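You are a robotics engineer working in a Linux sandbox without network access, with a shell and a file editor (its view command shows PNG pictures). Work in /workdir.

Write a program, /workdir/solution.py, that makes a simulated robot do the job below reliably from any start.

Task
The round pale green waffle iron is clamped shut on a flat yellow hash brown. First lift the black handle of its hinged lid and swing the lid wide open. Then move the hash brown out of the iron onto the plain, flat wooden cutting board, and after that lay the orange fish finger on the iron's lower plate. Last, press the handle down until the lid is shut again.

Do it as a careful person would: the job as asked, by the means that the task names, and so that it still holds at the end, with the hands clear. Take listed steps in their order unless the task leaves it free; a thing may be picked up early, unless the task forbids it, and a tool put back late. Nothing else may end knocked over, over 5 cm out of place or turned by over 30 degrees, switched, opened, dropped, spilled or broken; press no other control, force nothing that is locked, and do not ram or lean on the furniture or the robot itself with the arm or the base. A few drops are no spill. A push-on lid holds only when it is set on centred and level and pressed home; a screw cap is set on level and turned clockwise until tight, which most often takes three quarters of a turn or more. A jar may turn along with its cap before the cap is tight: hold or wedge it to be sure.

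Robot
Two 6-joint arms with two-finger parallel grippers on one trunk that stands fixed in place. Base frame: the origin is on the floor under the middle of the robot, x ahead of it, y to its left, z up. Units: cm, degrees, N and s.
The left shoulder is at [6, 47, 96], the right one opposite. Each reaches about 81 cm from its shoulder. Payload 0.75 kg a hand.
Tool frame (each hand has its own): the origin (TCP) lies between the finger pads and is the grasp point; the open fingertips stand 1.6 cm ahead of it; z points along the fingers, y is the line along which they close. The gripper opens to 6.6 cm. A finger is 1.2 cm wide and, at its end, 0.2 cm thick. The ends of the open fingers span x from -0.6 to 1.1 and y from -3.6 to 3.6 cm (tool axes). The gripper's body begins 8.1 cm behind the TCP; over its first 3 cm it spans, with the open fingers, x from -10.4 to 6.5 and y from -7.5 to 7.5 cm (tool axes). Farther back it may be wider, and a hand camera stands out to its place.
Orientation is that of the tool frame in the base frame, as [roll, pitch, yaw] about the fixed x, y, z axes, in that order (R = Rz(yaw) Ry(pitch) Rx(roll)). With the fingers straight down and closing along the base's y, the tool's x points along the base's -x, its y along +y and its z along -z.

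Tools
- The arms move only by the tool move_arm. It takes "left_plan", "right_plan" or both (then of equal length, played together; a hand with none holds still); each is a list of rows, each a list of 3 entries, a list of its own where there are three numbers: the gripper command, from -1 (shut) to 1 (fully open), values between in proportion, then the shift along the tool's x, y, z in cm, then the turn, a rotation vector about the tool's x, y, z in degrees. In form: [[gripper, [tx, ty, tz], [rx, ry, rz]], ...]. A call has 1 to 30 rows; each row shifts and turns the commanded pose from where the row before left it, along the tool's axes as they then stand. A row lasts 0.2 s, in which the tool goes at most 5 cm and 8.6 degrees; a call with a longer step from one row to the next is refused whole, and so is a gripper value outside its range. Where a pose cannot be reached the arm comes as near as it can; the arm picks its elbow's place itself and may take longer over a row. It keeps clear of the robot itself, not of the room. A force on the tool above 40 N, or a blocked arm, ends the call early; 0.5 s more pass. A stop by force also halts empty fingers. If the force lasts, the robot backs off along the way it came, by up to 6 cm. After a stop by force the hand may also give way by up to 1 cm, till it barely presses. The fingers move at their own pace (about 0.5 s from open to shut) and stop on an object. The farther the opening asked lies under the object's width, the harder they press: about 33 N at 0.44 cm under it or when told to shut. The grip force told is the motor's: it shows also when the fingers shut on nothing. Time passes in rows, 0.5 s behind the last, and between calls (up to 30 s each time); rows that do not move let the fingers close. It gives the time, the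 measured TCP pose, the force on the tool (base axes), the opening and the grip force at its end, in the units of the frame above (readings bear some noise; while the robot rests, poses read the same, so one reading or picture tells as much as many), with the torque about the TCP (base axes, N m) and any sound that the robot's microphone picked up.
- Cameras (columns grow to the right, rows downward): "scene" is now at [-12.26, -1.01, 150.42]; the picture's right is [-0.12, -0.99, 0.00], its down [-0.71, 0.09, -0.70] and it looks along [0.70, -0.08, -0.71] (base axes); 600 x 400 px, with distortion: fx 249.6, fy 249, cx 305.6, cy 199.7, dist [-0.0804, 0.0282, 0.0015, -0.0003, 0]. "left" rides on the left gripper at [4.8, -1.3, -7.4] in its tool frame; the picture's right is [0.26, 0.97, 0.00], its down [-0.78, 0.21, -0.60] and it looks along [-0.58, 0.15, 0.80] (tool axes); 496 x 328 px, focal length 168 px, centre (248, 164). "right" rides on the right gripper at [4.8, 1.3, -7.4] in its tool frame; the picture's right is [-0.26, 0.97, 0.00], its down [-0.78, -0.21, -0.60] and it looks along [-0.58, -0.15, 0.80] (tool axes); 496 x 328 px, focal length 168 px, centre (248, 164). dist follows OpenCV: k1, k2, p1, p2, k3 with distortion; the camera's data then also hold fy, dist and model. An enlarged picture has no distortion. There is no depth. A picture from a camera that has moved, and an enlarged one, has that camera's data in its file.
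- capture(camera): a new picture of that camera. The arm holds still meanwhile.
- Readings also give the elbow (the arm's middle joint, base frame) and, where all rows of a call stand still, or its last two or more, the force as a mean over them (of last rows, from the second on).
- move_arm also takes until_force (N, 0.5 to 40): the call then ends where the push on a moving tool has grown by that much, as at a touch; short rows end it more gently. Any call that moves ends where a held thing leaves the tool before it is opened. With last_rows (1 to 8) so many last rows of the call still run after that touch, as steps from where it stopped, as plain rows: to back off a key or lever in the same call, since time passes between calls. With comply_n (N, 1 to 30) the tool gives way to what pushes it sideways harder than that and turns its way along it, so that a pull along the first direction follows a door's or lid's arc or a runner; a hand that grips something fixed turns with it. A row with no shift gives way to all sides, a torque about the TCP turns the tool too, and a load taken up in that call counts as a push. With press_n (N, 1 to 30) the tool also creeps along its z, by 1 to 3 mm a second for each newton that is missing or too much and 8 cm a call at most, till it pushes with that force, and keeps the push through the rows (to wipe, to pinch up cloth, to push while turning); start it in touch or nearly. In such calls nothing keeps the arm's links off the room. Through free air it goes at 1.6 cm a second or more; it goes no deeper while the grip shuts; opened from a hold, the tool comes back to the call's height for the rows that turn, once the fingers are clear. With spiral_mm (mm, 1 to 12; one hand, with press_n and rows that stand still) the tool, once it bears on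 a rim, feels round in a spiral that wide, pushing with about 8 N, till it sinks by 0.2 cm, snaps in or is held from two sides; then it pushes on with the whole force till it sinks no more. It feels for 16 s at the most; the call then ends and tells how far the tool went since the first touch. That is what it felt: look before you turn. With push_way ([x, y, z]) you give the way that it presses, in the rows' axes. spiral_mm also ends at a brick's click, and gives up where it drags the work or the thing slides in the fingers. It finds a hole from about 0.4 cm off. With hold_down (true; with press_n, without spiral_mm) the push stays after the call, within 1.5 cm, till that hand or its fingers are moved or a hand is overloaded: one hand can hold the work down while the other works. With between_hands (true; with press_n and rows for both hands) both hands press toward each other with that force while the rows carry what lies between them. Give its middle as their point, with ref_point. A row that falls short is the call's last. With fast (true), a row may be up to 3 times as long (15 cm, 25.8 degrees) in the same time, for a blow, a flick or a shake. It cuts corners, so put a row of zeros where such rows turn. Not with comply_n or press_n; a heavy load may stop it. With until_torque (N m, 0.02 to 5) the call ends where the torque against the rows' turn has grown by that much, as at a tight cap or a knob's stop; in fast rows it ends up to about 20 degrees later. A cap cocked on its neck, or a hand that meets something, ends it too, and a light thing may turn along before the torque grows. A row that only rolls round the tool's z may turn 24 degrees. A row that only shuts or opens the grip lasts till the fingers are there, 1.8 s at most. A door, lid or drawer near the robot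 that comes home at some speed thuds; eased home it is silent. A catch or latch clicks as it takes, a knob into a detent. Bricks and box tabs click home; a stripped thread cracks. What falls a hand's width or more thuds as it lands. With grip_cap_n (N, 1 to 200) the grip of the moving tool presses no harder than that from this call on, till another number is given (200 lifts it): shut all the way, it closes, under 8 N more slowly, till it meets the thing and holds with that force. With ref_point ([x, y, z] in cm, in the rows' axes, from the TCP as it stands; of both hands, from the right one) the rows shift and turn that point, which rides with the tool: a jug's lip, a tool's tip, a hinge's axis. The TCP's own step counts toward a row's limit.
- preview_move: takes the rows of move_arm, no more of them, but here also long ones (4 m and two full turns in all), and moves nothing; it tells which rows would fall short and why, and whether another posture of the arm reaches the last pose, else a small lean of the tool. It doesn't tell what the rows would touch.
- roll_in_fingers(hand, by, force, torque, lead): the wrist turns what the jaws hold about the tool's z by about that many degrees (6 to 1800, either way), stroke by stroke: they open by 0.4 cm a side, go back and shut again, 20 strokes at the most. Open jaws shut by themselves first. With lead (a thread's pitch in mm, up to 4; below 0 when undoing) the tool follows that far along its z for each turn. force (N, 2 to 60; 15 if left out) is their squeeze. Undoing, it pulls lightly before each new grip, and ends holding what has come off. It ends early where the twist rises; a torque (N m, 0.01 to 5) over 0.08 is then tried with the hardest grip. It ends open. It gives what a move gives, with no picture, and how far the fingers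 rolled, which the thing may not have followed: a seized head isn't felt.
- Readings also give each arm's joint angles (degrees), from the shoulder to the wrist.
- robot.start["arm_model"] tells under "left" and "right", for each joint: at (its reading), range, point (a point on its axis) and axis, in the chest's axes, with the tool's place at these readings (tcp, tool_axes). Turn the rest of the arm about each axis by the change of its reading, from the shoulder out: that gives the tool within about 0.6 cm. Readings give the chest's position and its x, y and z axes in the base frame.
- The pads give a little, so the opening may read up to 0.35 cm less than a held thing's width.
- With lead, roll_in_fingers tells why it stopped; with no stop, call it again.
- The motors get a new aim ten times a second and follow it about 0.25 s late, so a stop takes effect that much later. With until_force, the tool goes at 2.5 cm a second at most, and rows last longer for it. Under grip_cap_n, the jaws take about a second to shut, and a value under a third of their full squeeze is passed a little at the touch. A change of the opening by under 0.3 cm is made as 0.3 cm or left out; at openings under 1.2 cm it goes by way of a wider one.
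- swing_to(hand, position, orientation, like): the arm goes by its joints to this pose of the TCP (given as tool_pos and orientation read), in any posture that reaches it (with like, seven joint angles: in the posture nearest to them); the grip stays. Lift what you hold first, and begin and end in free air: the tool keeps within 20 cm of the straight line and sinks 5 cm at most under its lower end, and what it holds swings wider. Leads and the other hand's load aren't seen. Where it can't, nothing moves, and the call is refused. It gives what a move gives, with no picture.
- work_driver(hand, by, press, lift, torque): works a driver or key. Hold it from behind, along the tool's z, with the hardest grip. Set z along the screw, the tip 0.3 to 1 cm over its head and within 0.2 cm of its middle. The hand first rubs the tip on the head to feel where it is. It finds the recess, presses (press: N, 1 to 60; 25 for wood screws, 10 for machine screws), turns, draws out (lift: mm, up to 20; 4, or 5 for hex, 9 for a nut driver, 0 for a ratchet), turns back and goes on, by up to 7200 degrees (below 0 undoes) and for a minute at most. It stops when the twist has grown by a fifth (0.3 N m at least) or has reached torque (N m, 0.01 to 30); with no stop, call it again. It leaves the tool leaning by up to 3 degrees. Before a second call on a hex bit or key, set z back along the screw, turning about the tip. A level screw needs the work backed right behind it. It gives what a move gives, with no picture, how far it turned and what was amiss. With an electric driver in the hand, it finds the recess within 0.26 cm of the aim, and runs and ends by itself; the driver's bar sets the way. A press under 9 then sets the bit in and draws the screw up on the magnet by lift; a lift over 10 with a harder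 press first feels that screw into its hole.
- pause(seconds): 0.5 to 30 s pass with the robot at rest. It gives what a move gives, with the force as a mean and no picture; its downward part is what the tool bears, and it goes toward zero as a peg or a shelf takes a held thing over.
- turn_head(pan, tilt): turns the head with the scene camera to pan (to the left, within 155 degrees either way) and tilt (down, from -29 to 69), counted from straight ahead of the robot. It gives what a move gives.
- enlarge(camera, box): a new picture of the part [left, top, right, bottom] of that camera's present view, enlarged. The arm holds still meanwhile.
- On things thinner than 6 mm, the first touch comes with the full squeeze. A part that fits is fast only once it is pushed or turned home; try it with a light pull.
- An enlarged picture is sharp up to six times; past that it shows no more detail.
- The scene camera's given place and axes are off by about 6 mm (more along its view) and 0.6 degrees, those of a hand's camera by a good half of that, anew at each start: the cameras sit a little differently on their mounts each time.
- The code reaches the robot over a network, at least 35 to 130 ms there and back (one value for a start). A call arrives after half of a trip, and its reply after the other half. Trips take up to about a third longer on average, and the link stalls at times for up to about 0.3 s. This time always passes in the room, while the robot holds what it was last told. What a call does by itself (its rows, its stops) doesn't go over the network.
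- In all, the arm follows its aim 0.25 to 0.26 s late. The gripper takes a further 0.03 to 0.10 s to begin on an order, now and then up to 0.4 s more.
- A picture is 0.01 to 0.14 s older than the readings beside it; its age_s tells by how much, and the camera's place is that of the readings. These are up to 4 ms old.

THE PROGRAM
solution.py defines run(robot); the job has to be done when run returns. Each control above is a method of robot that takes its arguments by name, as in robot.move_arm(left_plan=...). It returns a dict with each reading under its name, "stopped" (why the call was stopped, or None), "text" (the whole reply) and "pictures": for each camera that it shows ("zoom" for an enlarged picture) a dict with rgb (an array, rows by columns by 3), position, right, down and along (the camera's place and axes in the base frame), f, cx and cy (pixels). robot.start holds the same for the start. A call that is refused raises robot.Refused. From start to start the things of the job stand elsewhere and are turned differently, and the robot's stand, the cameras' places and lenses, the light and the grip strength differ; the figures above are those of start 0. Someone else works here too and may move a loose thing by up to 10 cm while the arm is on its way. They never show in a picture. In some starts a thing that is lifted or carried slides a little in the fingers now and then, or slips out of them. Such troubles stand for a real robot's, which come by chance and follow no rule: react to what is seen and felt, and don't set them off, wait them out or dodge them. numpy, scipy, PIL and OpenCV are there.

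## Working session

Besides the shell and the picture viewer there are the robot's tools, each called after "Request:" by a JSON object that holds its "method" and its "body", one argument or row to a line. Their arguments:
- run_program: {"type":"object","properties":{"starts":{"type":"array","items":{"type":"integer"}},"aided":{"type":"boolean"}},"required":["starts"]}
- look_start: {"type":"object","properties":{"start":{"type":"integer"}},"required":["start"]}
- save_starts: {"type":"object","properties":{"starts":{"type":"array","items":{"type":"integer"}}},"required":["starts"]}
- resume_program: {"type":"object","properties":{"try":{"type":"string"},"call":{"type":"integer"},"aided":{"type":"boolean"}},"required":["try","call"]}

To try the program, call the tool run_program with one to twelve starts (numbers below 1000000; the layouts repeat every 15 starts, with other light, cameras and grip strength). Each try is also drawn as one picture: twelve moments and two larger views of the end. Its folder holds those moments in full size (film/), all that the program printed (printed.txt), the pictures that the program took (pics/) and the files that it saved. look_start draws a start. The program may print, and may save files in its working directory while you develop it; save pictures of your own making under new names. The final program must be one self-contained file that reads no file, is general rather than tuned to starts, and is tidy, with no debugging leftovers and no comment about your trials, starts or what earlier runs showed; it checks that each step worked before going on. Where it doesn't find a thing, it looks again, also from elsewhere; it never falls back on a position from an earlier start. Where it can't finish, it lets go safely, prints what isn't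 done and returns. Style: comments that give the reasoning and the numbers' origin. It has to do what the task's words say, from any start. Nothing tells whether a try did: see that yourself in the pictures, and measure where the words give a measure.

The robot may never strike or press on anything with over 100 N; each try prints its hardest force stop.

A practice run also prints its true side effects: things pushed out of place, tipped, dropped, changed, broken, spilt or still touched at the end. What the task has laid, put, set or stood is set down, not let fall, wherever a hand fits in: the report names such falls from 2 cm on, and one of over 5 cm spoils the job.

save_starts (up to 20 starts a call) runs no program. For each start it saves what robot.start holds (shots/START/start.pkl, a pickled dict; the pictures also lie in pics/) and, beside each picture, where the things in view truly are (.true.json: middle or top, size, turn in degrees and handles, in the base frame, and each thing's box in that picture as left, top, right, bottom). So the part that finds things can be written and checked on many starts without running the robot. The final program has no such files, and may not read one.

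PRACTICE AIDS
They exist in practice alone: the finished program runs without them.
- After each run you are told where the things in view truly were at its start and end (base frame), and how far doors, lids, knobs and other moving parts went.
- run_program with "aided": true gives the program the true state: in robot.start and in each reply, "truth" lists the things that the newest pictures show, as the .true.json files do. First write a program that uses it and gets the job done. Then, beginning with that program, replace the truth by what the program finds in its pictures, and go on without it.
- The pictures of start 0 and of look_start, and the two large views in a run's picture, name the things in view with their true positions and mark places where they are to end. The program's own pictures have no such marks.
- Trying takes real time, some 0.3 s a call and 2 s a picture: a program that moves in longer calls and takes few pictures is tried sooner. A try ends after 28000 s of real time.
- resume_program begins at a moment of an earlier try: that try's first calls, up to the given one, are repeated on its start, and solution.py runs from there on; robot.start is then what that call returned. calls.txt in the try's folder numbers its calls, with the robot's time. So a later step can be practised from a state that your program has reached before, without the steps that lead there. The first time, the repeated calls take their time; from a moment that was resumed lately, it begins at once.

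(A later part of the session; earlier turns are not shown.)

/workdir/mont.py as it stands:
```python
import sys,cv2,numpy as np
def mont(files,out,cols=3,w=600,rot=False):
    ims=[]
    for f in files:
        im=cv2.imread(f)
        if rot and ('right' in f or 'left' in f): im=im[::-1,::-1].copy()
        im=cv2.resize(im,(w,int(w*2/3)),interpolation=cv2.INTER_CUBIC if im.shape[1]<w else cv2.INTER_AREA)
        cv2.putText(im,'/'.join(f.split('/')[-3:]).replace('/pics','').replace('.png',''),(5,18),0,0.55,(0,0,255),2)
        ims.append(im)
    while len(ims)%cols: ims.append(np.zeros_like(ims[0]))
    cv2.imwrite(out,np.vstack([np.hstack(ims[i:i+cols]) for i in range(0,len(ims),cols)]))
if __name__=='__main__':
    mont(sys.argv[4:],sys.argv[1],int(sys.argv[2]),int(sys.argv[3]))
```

View /workdir/tmp/a.png

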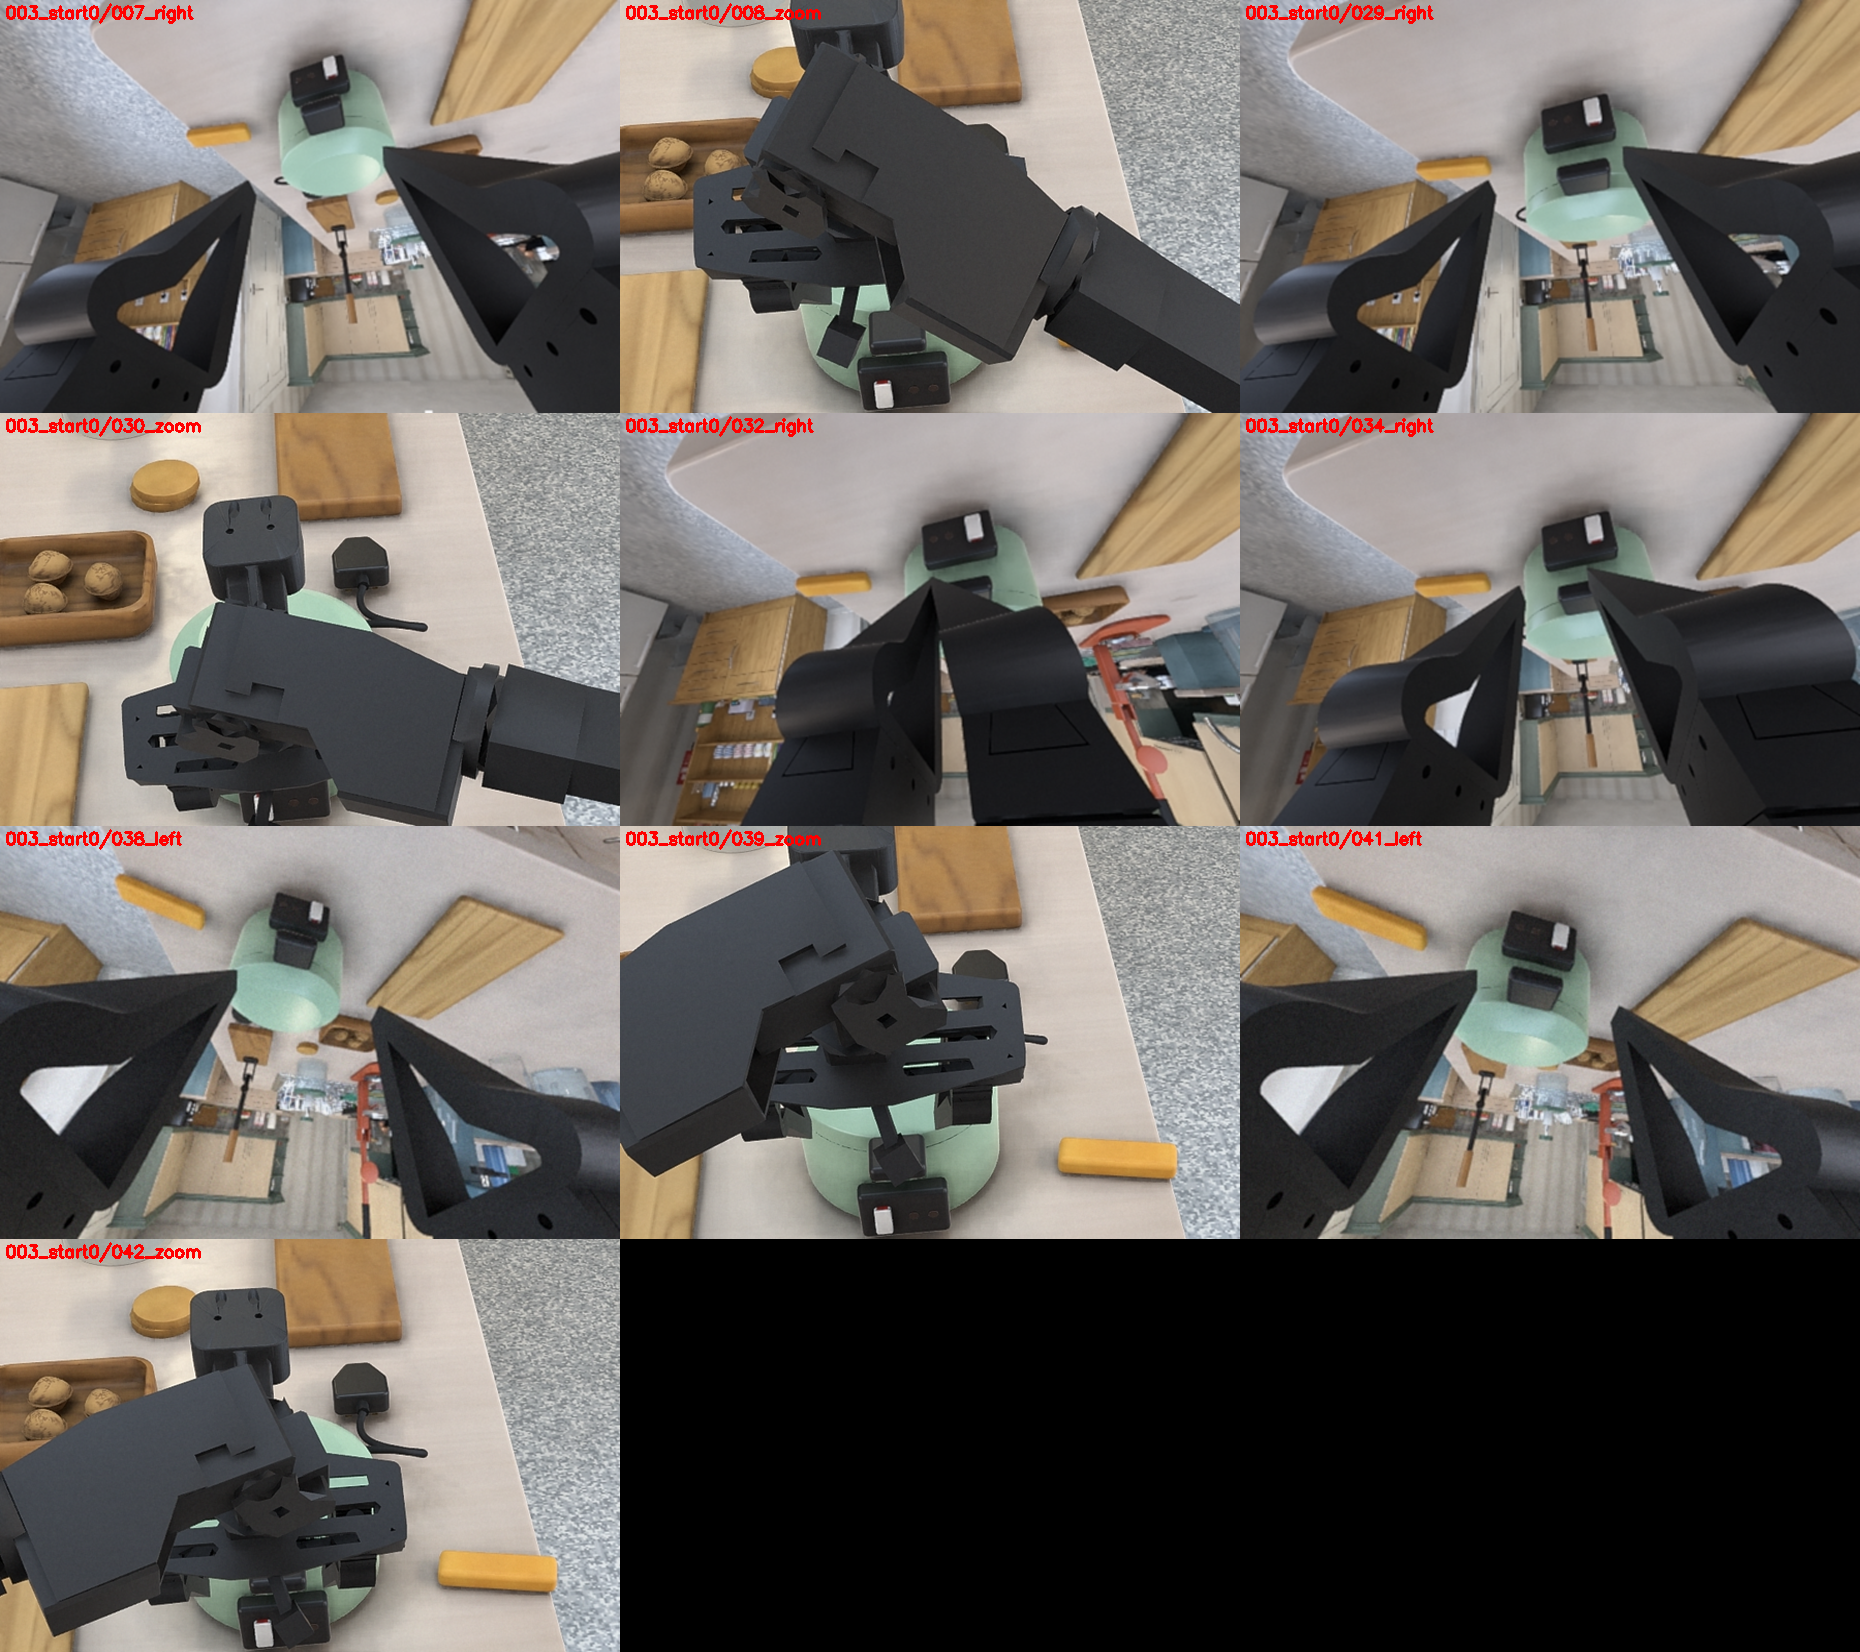

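```bash
cd /workdir; cat > lib.py <<'EOF'
import numpy as np, cv2, json, pickle
from scipy.spatial.transform import Rotation as Rot
from scipy.optimize import least_squares
np.set_printoptions(precision=2,suppress=True,linewidth=160)
def loadpic(path):
    d=json.load(open(path+'.json')); d={k:(np.array(v) if isinstance(v,list) else v) for k,v in d.items()}
    d['rgb']=cv2.imread(path+'.png')[:,:,::-1].copy(); return d
def camR(p): return np.column_stack([p['right'],p['down'],p['along']])
def proj(p,X,C=None,R=None):
    C=p['position'] if C is None else C; R=camR(p) if R is None else R
    c=(np.atleast_2d(X)-C)@R
    return np.column_stack([p['cx']+p['f']*c[:,0]/c[:,2],p['cy']+p['f']*c[:,1]/c[:,2]])
def ray(p,u,v): return camR(p)@np.array([(u-p['cx'])/p['f'],(v-p['cy'])/p['f'],1])
def hit(p,u,v,z):
    d=ray(p,u,v); return p['position']+d*(z-p['position'][2])/d[2]
EOF
python3 -c "
from lib import *
p=loadpic('runs/002_start0/pics/001_zoom')
im=cv2.resize(p['rgb'][70:370,150:430,::-1],None,fx=4,fy=4,interpolation=cv2.INTER_CUBIC)
im=(255*(im/255.)**0.7).astype(np.uint8)
for u in range(160,430,20): cv2.line(im,((u-150)*4+2,0),((u-150)*4+2,12),(0,0,255)); cv2.putText(im,str(u),((u-150)*4-10,25),0,0.45,(0,0,255))
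for v in range(80,370,20): cv2.line(im,(0,(v-70)*4+2),(12,(v-70)*4+2),(0,0,255)); cv2.putText(im,str(v),(14,(v-70)*4+6),0,0.45,(0,0,255))
cv2.imwrite('tmp/a.png',im)
"
```

```text
(no output)
```

View /workdir/tmp/a.png

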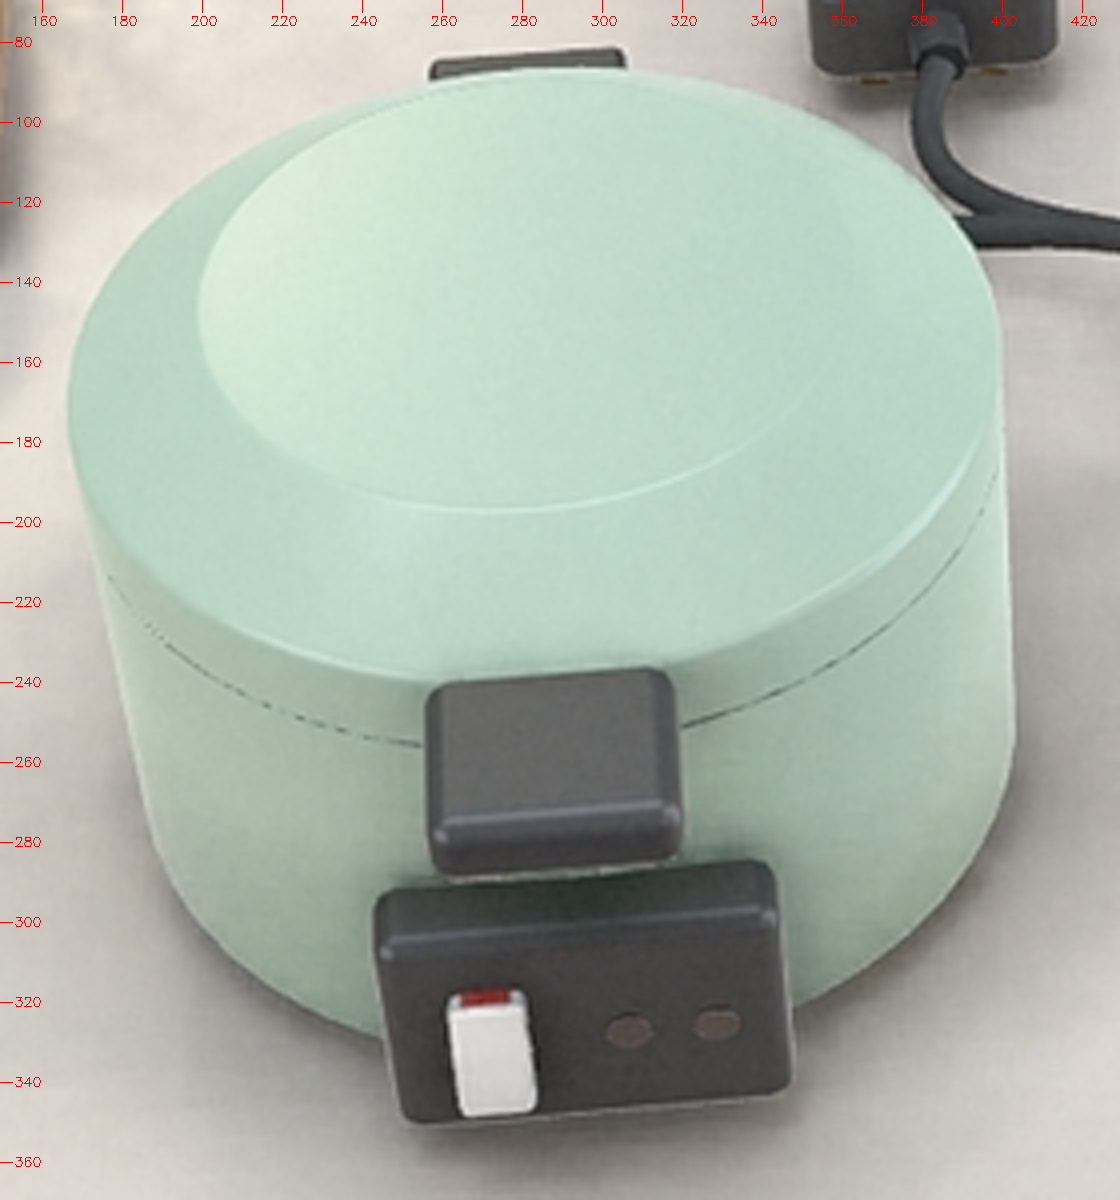

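```bash
cd /workdir; cat > exp_base.py <<'EOF'
import numpy as np, pickle, json
from scipy.spatial.transform import Rotation as Rot
np.set_printoptions(precision=2,suppress=True,linewidth=200)
def rot(v): return Rot.from_rotvec(v,degrees=True).as_matrix()
def rotvec(R): return Rot.from_matrix(R).as_rotvec(degrees=True)
def pose(r, h):
    return np.array(r[h+'_tool_pos']), Rot.from_euler('xyz', r[h+'_orientation'], degrees=True).as_matrix()
DOWN=np.diag([-1.,1,-1])
def att(az,tilt,roll=0): return rot([0,0,az])@rot([0,-tilt,0])@DOWN@rot([0,0,roll])
class Kin:
    def __init__(s,m,chest):
        s.at=np.array(m['at']); s.pt=np.array(m['point'])+chest; s.ax=np.array(m['axis'])
        s.tcp=np.array(m['tcp'])+chest; s.R=Rot.from_matrix(np.array(m['tool_axes']).T).as_matrix()
    def fk(s,q,jac=False):
        R=np.eye(3); t=np.zeros(3); A=[];P=[]
        for i in range(7):
            A.append(R@s.ax[i]); P.append(R@s.pt[i]+t)
            Ri=rot(s.ax[i]*(q[i]-s.at[i]))
            t=R@(s.pt[i]-Ri@s.pt[i])+t; R=R@Ri
        p=R@s.tcp+t
        if not jac: return p,R@s.R
        J=np.array([np.r_[np.cross(a,p-o)*np.pi/180,a] for a,o in zip(A,P)]).T
        return p,R@s.R,J
    def ik(s,p,R,q):
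        q=np.array(q,float)
        for it in range(60):
            p0,R0,J=s.fk(q,True); e=np.r_[p-p0,rotvec(R@R0.T)]
            if np.abs(e).max()<1e-3: break
            d=np.linalg.solve(J.T@J+1e-5*np.eye(7),J.T@e); q+=d/max(1,np.abs(d).max()/15)
        return q
class Bot:
    def __init__(s,robot):
        s.robot=robot; s.r=robot.start; s.cmd={h:pose(s.r,h) for h in ('left','right')}
        s.g={'left':1,'right':1}; s.log=[]
        s.kin={h:Kin(s.r['arm_model'][h],np.array(s.r['chest position'])) for h in s.cmd}
    def rep(s,h,tag=''):
        r=s.r; p,R=pose(r,h)
        qc=s.kin[h].ik(*s.cmd[h],r[h+'_joint angles'])
        print(tag,r['t'],h[0],'p',p,'err',p-s.cmd[h][0],'F',r[h+'_wrist_force'],'w',r[h+'_grip_width'],r[h+'_grip_force'],'q',r[h+'_joint angles'],'dq',np.round(r[h+'_joint angles']-qc,1),r['stopped'] or '',[l for l in r['text'].split('\n') if 'reach' in l or 'sound' in l or 'hear' in l])
        s.log.append(dict(h=h,tag=tag,cmd=s.cmd[h],qc=qc,r={k:v for k,v in r.items() if k!='pictures'}))
    def path(s,h,poses,g=None,step=4.0,ang=7.5,tag='',**k):
        if g is not None: s.g[h]=g
        p0,R0=s.cmd[h]; out=[]
        for p1,R1 in poses:
            p1=np.array(p1,float)
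            rv=rotvec(R0.T@R1); n=int(max(1,np.ceil(np.linalg.norm(p1-p0)/step),np.ceil(np.linalg.norm(rv)/ang)))
            R=R0
            for i in range(n):
                out.append([s.g[h],list(R.T@(p1-p0)/n),list(rv/n)]); R=R@rot(rv/n)
            p0,R0=p1,R1
        for i in range(0,len(out),30):
            s.r=s.robot.move_arm(**{h+'_plan':out[i:i+30]},**k)
        s.cmd[h]=(p0,R0); s.rep(h,tag)
    def go(s,h,p,R=None,**k): s.path(h,[(p,s.cmd[h][1] if R is None else R)],**k)
    def settle(s,h,p,R,n=5,tol=0.15):
        for i in range(n):
            pm,Rm=pose(s.r,h)
            if np.linalg.norm(p-pm)<tol: break
            s.go(h,s.cmd[h][0]+p-pm,R@Rm.T@s.cmd[h][1],tag='  settle')
    def truth(s,name,key='centre'):
        return next(t for t in s.r['truth'] if t['name']==name and key in t)
    def zoom_at(s,X,half=50):
        c=s.robot.start['pictures']['scene']; d=np.array(X)-c['position']
        u=c['cx']+c['f']*(d@c['right'])/(d@c['along']); v=c['cy']+c['f']*(d@c['down'])/(d@c['along'])
        return s.robot.enlarge(camera='scene',box=[int(u-half),int(v-half*2/3),int(u+half),int(v+half*2/3)])
    def save(s): pickle.dump(s.log,open('log.pkl','wb'))
EOF
cat exp_base.py > solution.py; cat >> solution.py <<'EOF'
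def run(robot):
    b=Bot(robot); h='left'
    lid=b.truth('waffle iron lid'); piv=np.array(lid['pivot']); H=np.array(lid['handles'][0])
    R=att(-20,55)
    b.go(h,H-6*R[:,2]+[0,0,3],R)
    robot.capture(camera=h)
    b.go(h,H-4*R[:,2],R); b.settle(h,H-4*R[:,2],R)
    robot.capture(camera=h)
    G=H+[0,0,0]
    b.go(h,b.cmd[h][0]+4*R[:,2],step=1); b.settle(h,G,R)
    robot.capture(camera=h)
    b.go(h,b.cmd[h][0],g=-1,grip_cap_n=20)
    b.go(h,b.cmd[h][0],g=-1)
    robot.capture(camera=h)
    off=b.cmd[h][0]-G
    for a in [3,6,10,20,30,40,50,60,70,80,90,97,102]:
        Ra=att(-20-5*a/100,55+20*a/100)
        b.go(h,piv+rot([0,a,0])@(G-piv)+off,Ra,step=1,tag=f'a={a}')
        if a in (10,50,80,102):
            z=robot.capture(camera=h); print([t['now'] for t in z['truth'] if t['name']=='waffle iron lid'],[t['centre'] for t in z['truth'] if t['name']=='waffle iron' and 'centre' in t])
    b.go(h,b.cmd[h][0],g=1)
    b.go(h,b.cmd[h][0]-6*Ra[:,2])
    robot.capture(camera=h)
    b.go(h,[35,30,115],att(-30,30))
    z=b.zoom_at(piv+[-5,0,5],70)
    z=b.zoom_at(piv+[-8,0,-2],50)
    for t in z['truth']:
        if 'hash' in t['name'] or 'waffle' in t['name']: print(t)
    b.save()
EOF
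```

```text
(no output)
```

Request:
{"method": "run_program", "body": {
  "starts": [0],
  "aided": true
}}

```text
start 0: the program ran to its end; ended at 37 s after 42 calls; force stops 0; side effects: waffle iron was pushed out of place; picture: runs/004_start0/film.png
truly, at the start (base frame, cm): waffle iron lid middle [46.8, 2.0, 99.5], turned to -0.0 degrees (shut 0.0, open 100.0); small wooden board top [44.0, 23.0, 92.2], turned 0.0 degrees; fish finger middle [44.1, -13.3, 91.8], turned 79.0 degrees; small wooden board middle [44.0, 23.0, 91.6], turned 0.0 degrees; juice glass middle [63.0, 59.0, 95.3], turned -90.0 degrees
truly, at the end (base frame, cm): waffle iron lid middle [41.3, 7.5, 99.5], turned to -0.0 degrees (shut 0.0, open 100.0); small wooden board top [44.0, 23.0, 92.2], turned 0.0 degrees; fish finger middle [44.1, -13.3, 91.8], turned 79.0 degrees; small wooden board middle [44.0, 23.0, 91.6], turned 0.0 degrees; waffle iron switch middle [36.9, 14.7, 93.6], turned to -11.0 degrees (shut -11.0, open 11.0); waffle iron middle [41.4, 7.3, 94.6], turned -139.0 degrees; walnut middle [62.8, 20.5, 92.9], turned -120.0 degrees; oak nut tray middle [65.0, 19.0, 92.5], turned -90.0 degrees; walnut middle [65.0, 16.0, 92.9], turned 0.0 degrees; walnut middle [67.2, 20.5, 92.9], turned 120.0 degrees; waffle iron cord middle [50.7, -3.6, 93.3]; baking unit top drawer middle [49.5, 11.8, 77.1], slid to 0.0 (shut 0.0, open 37.0)
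truly, parts that move: waffle iron lid turns from 0 (shut) to 100 (open) degrees: -0 at the start, -0 to 0.1 on the way, -0 at the end; baking unit top drawer slides from 0 (shut) to 370 (open) mm: 0 at the start, 0 to 0 on the way, 0 at the end; waffle iron switch turns from -11 (shut) to 11 (open) degrees: -11 at the start, -11 to -11 on the way, -11 at the end; vacuum canister pump slides from 0 (shut) to 26 (open) mm: -0 at the start, -0 to -0 on the way, -0 at the end
0.0 26.0 q [56.8, 18.7, 0.0, 75.9, -56.0, 38.4, 64.1] dq [ 0.6  0.5  0.   0.6 -0.3  0.8  0.5] stopped in row 3 (left hand): the held thing left the tool; the commanded pose is now the measured one []
a=70 27.9 l p [ 50.02   2.47 113.43] err [-0.64  0.04 -0.63] F [-10.9, 13.2, -3.9] w 0.0 26.0 q [54.1, 20.4, 0.0, 71.7, -54.1, 36.2, 60.2] dq [ 0.7 -0.4  0.   1.2 -0.3  1.   0.4]  []
a=80 29.1 l p [ 52.84   2.43 114.  ] err [-0.65 -0.   -0.68] F [-12.8, 13.5, -4.1] w 0.0 25.9 q [51.4, 23.6, 0.0, 66.8, -52.3, 33.6, 56.6] dq [ 0.7 -0.5  0.   1.4 -0.4  1.   0.3]  []
[-0.0] [[41.4, 7.3, 94.6]]
a=90 30.3 l p [ 55.8    2.44 114.06] err [-0.58  0.01 -0.73] F [-13.7, 13.1, -4.7] w 0.0 25.6 q [48.6, 27.5, 0.0, 61.7, -50.6, 30.9, 53.9] dq [ 0.6 -0.4  0.   1.4 -0.6  1.   0.8]  []
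a=97 31.4 l p [ 57.8    2.4  113.74] err [-0.6  -0.03 -0.83] F [-12.7, 14.2, -3.1] w 0.0 26.0 q [46.9, 30.4, 0.0, 58.3, -50.1, 28.8, 52.5] dq [ 0.7 -0.5  0.   1.7 -1.3  1.   1.3]  []
a=102 32.4 l p [ 59.3    2.51 113.39] err [-0.52  0.08 -0.87] F [-14.2, 14.2, -2.3] w 0.0 26.3 q [45.6, 32.5, 0.0, 56.0, -49.3, 27.0, 51.3] dq [ 0.5 -0.7  0.   2.1 -1.3  0.6  1.2]  []
[-0.0] [[41.4, 7.3, 94.6]]
 33.6 l p [ 59.36   2.4  113.55] err [-0.46 -0.03 -0.71] F [-14.2, 16.0, -4.3] w 6.6 0.0 q [45.5, 32.8, 0.0, 55.5, -49.0, 27.0, 51.3] dq [ 0.4 -0.4  0.   1.6 -1.   0.6  1.2]  []
 34.7 l p [ 54.74   4.53 113.29] err [ 0.18 -0.37 -2.48] F [13.1, -16.1, 1.5] w 6.6 0.0 q [47.9, 22.1, 0.0, 72.5, -60.0, 26.4, 63.6] dq [ 0.4  1.8  0.   0.4 -0.3  1.1  0.5]  []
 36.9 l p [ 34.85  29.51 114.63] err [-0.15 -0.49 -0.37] F [8.8, -6.1, 5.1] w 6.6 0.0 q [32.1, -21.5, 0.0, 100.1, -1.6, 72.1, 2.3] dq [ 1.5  0.5  0.   0.2 -1.3  0.   1.8]  []
{'name': 'waffle iron lid', 'centre': [41.3, 7.5, 99.5], 'handles': [[35.6, 14.0, 99.2]], 'moves': 'turns', 'axis': [0.75, 0.66, 0.0], 'pivot': [46.6, 1.5, 98.4], 'now': -0.0, 'shut_open': [0.0, 100.0]}
{'name': 'waffle iron', 'top': [41.4, 7.3, 95.8], 'size': [9.8, 9.8], 'yaw': -139.0}
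{'name': 'waffle iron switch', 'centre': [36.9, 14.7, 93.6], 'handles': [[36.7, 14.9, 93.6]], 'moves': 'turns', 'axis': [-0.75, -0.66, 0.0], 'pivot': [37.1, 14.4, 93.5], 'now': -11.0, 'shut_open': [-11.0, 11.0]}
{'name': 'waffle iron', 'centre': [41.4, 7.3, 94.6], 'size': [14.0, 16.4, 7.2], 'yaw': -139.0, 'tilt': 0, 'foot_top_z': [91.0, 98.2]}
{'name': 'waffle iron cord', 'centre': [50.7, -3.6, 93.3], 'corners': [[58.9, -5.4, 92.5], [50.0, 5.0, 92.7], [47.3, 2.9, 92.8], [50.3, -10.8, 93.2]], 'top_z': 95.0}
```

```bash
cd /workdir; cut -c1-300 runs/004_start0/printed.txt | head -26; P=runs/004_start0/pics; ls $P/*.png; python3 mont.py tmp/a.png 3 560 $(ls $P/*.png | tail -n +4 | head -6)
```

```text
 3.0 l p [ 33.51   4.07 105.12] err [-0.07  0.39 -0.52] F [-4.0, 12.2, -2.0] w 6.6 0.0 q [72.1, 9.1, 0.0, 96.2, -56.3, 51.5, 79.8] dq [ 0.   0.   0.   0.7  0.1  0.7 -0.1]  []
 4.0 l p [ 34.97   3.07 101.6 ] err [-0.15 -0.05  0.11] F [-0.4, -1.9, 6.1] w 6.6 0.1 q [70.6, 13.5, 0.0, 97.5, -61.1, 46.8, 86.0] dq [ 0.3  0.2  0.  -0.4  0.1  0.9 -0.3]  []
  settle 4.8 l p [ 35.15   3.11 101.26] err [-0.12 -0.06 -0.13] F [-0.6, -3.1, 5.2] w 6.6 0.0 q [70.3, 13.6, 0.0, 98.1, -62.0, 46.0, 87.3] dq [ 0.4  0.4  0.  -0.2 -0.6  0.9  0.6]  []
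  settle 5.5 l p [ 35.17   3.17 101.05] err [-0.07 -0.01 -0.57] F [-1.6, 0.0, 1.2] w 6.6 0.1 q [70.1, 13.6, 0.0, 98.1, -61.1, 45.7, 86.2] dq [ 0.3  0.7  0.  -0.  -0.4  0.7  0.6]  []
  settle 6.3 l p [ 35.17   3.21 101.03] err [-0.02  0.08 -1.04] F [-0.9, 6.5, -2.5] w 6.6 0.1 q [70.1, 13.6, 0.0, 98.1, -61.0, 45.8, 86.0] dq [ 0.1  1.   0.   0.2 -0.2  0.5  0.2]  []
  settle 7.0 l p [ 35.19   3.2  101.16] err [ 0.05  0.16 -1.37] F [-0.9, 2.9, -4.0] w 6.6 0.1 q [70.2, 13.6, 0.0, 98.1, -61.4, 45.9, 86.5] dq [ 0.1  1.3  0.   0.4 -0.4  0.5  0.4]  []
  settle 7.8 l p [ 35.17   3.17 101.19] err [ 0.09  0.21 -1.68] F [-1.9, 2.9, -5.4] w 6.6 0.1 q [70.2, 13.6, 0.0, 98.0, -61.2, 45.9, 86.2] dq [ 0.   1.5  0.   0.6 -0.5  0.5  0.4]  []
 9.2 l p [ 38.01   2.14 100.16] err [-0.14  0.3  -0.41] F [-6.3, 11.1, 1.0] w 6.6 0.0 q [66.9, 17.5, 0.0, 94.7, -62.3, 42.2, 86.1] dq [ 0.1  0.1  0.   0.5 -0.   0.6 -0.2]  []
  settle 10.0 l p [38.12  2.03 99.41] err [-0.22  0.33 -0.2 ] F [-8.3, 10.4, 2.6] w 6.6 0.1 q [66.9, 18.4, 0.0, 94.7, -62.8, 42.0, 87.2] dq [ 0.2 -0.3  0.   0.7 -0.1  0.4  0.3]  []
  settle 10.7 l p [37.99  1.76 99.35] err [-0.43  0.09 -0.05] F [-10.0, 14.0, 3.5] w 6.59 0.0 q [67.1, 18.7, 0.0, 94.5, -63.1, 41.9, 86.8] dq [ 0.4 -0.4  0.   0.8 -0.4  0.1  0.5]  []
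  settle 11.5 l p [38.03  1.74 99.34] err [-0.6  -0.17  0.09] F [-11.8, 14.9, 4.5] w 6.59 0.1 q [67.2, 18.9, 0.0, 94.2, -63.0, 42.3, 86.8] dq [ 0.8 -0.3  0.   0.5 -0.6  0.2  0.6]  []
  settle 12.2 l p [38.02  1.74 99.32] err [-0.78 -0.43  0.21] F [-11.6, 11.1, 4.4] w 6.6 0.0 q [67.2, 18.9, 0.0, 94.1, -62.6, 42.4, 86.2] dq [ 1.1 -0.2  0.   0.1 -0.3  0.4 -0.1]  []
  settle 13.0 l p [38.03  1.74 99.32] err [-0.95 -0.69  0.33] F [-10.2, -0.4, 8.3] w 6.58 0.1 q [67.1, 18.9, 0.0, 94.0, -62.5, 42.4, 86.1] dq [ 1.3 -0.1  0.  -0.3 -0.1  0.6 -0.6]  []
 14.8 l p [38.68  2.1  99.08] err [-0.3  -0.33  0.09] F [-0.6, -2.9, 5.9] w 3.85 18.7 q [66.4, 19.1, 0.0, 94.2, -63.0, 42.1, 87.6] dq [ 0.6  0.1  0.  -0.1 -0.6  0.3  0.9]  []
 15.6 l p [38.68  2.1  99.08] err [-0.3  -0.33  0.09] F [-1.3, -2.0, 5.2] w 3.85 18.7 q [66.4, 19.1, 0.0, 94.2, -63.1, 42.1, 87.7] dq [ 0.6  0.1  0.  -0.1 -0.7  0.3  1. ]  []
a=3 16.4 l p [38.72  2.12 99.08] err [-0.33 -0.31 -0.78] F [-3.4, -8.7, 2.3] w 3.85 18.9 q [66.3, 19.1, 0.0, 94.2, -62.9, 41.9, 87.2] dq [ 0.6  1.   0.  -0.3  0.   0.5  1.5]  []
a=6 17.2 l p [38.81  2.23 99.09] err [-0.35 -0.2  -1.63] F [-1.1, -6.8, -1.4] w 3.83 18.5 q [66.1, 19.1, 0.0, 94.2, -62.7, 41.8, 86.3] dq [0.5 1.6 0.  0.2 0.  0.2 1.5]  []
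a=10 18.1 l p [38.84  2.28 99.14] err [-0.54 -0.15 -2.72] F [-5.4, 8.0, -12.1] w 3.82 18.2 q [66.0, 19.0, 0.0, 93.8, -61.6, 42.1, 84.9] dq [0.5 2.2 0.  0.6 0.8 0.2 1.5]  []
[0.1] [[47.8, 2.2, 94.6]]
a=20 19.9 l p [ 40.31   2.49 100.49] err [ 0.05  0.06 -4.13] F [1.8, -0.8, -15.6] w 3.62 17.4 q [64.4, 19.0, 0.0, 91.6, -60.6, 42.4, 80.6] dq [-0.2  3.5  0.   0.8  0.9  0.2  0.8]  []
a=30 21.6 l p [ 41.65   2.26 102.62] err [ 0.04 -0.17 -4.56] F [2.6, -7.8, -14.7] w 3.58 18.4 q [63.2, 18.9, 0.0, 88.6, -59.9, 42.4, 76.5] dq [0.1 3.9 0.  1.  0.4 0.5 0.7]  []
a=40 23.2 l p [ 43.53   2.2  105.03] err [ 0.15 -0.23 -4.44] F [0.4, -0.5, -14.8] w 3.49 19.6 q [61.2, 18.8, 0.0, 85.2, -59.0, 41.4, 72.0] dq [ 0.   3.5  0.   1.2 -0.   0.4  0.3]  []
a=50 24.4 l p [ 45.49   2.43 107.71] err [-0.04 -0.   -3.71] F [-9.8, 13.9, -16.9] w 3.49 19.3 q [59.0, 18.7, 0.0, 81.2, -56.7, 40.5, 68.1] dq [0.2 2.3 0.  1.4 0.8 1.  0.5]  []
[0.1] [[49.6, 2.7, 98.9]]
a=60 26.7 l p [ 47.59   2.22 111.94] err [-0.39 -0.21 -1.03] F [-1.6, 3.7, -2.4] w 0.0 26.0 q [56.8, 18.7, 0.0, 75.9, -56.0, 38.4, 64.1] dq [ 0.6  0.5  0.   0.6 -0.3  0.8  0.5] stopped in row 3 (left hand): the held thing left the tool; the commanded pose is now the measured one []
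a=70 27.9 l p [ 50.02   2.47 113.43] err [-0.64  0.04 -0.63] F [-10.9, 13.2, -3.9] w 0.0 26.0 q [54.1, 20.4, 0.0, 71.7, -54.1, 36.2, 60.2] dq [ 0.7 -0.4  0.   1.2 -0.3  1.   0.4]  []
runs/004_start0/pics/000_left.png
runs/004_start0/pics/000_right.png
runs/004_start0/pics/000_scene.png
runs/004_start0/pics/002_left.png
runs/004_start0/pics/010_left.png
runs/004_start0/pics/018_left.png
runs/004_start0/pics/021_left.png
runs/004_start0/pics/026_left.png
runs/004_start0/pics/032_left.png
runs/004_start0/pics/037_left.png
runs/004_start0/pics/042_left.png
runs/004_start0/pics/045_left.png
runs/004_start0/pics/047_zoom.png
runs/004_start0/pics/048_zoom.png
```

View /workdir/tmp/a.png

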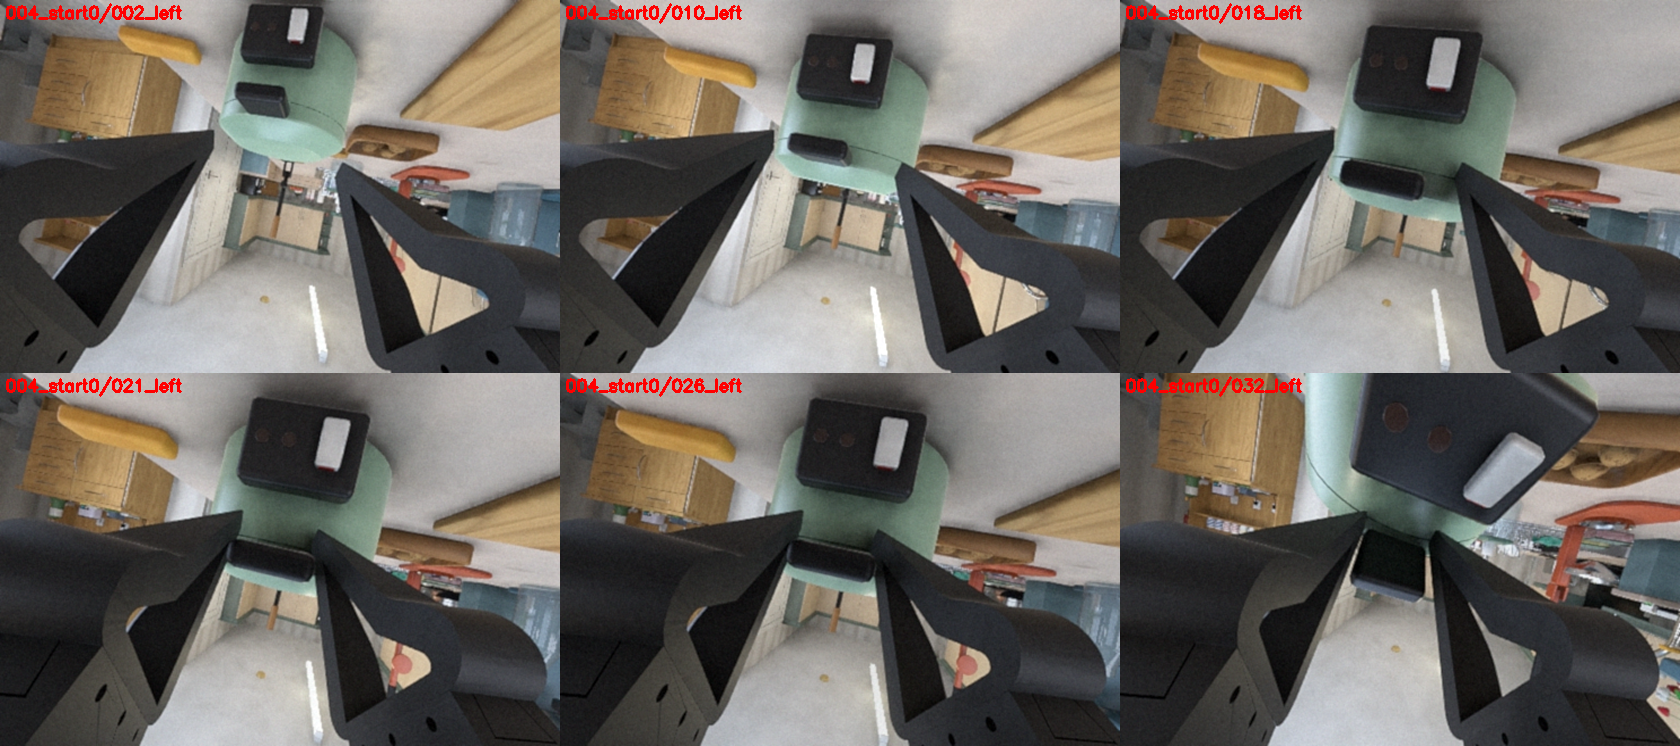

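```bash
cd /workdir; python3 -c "
from lib import *
for h in ('left','right'):
    ims=[]
    for i in range(20):
        s=pickle.load(open(f'shots/{i}/start.pkl','rb')); p=s['pictures'][h]
        R=Rot.from_euler('xyz',s[h+'_orientation'],degrees=True).as_matrix()
        if i<6: print(h,i,R.T@(p['position']-s[h+'_tool_pos']),R.T@p['along'],p['f'],p['cx'],p['cy'],p['rgb'].shape,p.get('dist'))
        ims.append(p['rgb'])
    med=np.median(ims,0).astype(np.uint8); 
    dark=np.mean([im.max(2)<70 for im in ims],0)
    cv2.imwrite(f'tmp/{h}.png',np.hstack([cv2.resize(med[:,:,::-1],None,fx=1.8,fy=1.8),cv2.resize(np.dstack([dark*255]*3).astype(np.uint8),None,fx=1.8,fy=1.8)]))
cv2.imwrite('tmp/a.png',np.vstack([cv2.imread('tmp/left.png'),cv2.imread('tmp/right.png')]))
"
```

```text
left 0 [ 4.9  -1.35 -7.35] [-0.58  0.15  0.8 ] 168.2 248.0 164.0 (328, 496, 3) None
left 1 [ 4.94 -1.27 -7.33] [-0.58  0.15  0.8 ] 168.2 248.0 164.0 (328, 496, 3) None
left 2 [ 4.92 -1.26 -7.36] [-0.58  0.15  0.8 ] 168.2 248.0 164.0 (328, 496, 3) None
left 3 [ 4.87 -1.41 -7.36] [-0.58  0.15  0.8 ] 168.2 248.0 164.0 (328, 496, 3) None
left 4 [ 4.9  -1.3  -7.36] [-0.58  0.15  0.8 ] 168.2 248.0 164.0 (328, 496, 3) None
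left 5 [ 4.76 -1.21 -7.36] [-0.58  0.15  0.8 ] 168.2 248.0 164.0 (328, 496, 3) None
right 0 [ 4.76  1.22 -7.48] [-0.58 -0.15  0.8 ] 168.2 248.0 164.0 (328, 496, 3) None
right 1 [ 4.83  1.19 -7.51] [-0.58 -0.15  0.8 ] 168.2 248.0 164.0 (328, 496, 3) None
right 2 [ 4.89  1.18 -7.52] [-0.58 -0.15  0.8 ] 168.2 248.0 164.0 (328, 496, 3) None
right 3 [ 4.74  1.27 -7.49] [-0.58 -0.15  0.8 ] 168.2 248.0 164.0 (328, 496, 3) None
right 4 [ 4.82  1.24 -7.45] [-0.58 -0.15  0.8 ] 168.2 248.0 164.0 (328, 496, 3) None
right 5 [ 4.91  1.38 -7.49] [-0.58 -0.15  0.8 ] 168.2 248.0 164.0 (328, 496, 3) None
```

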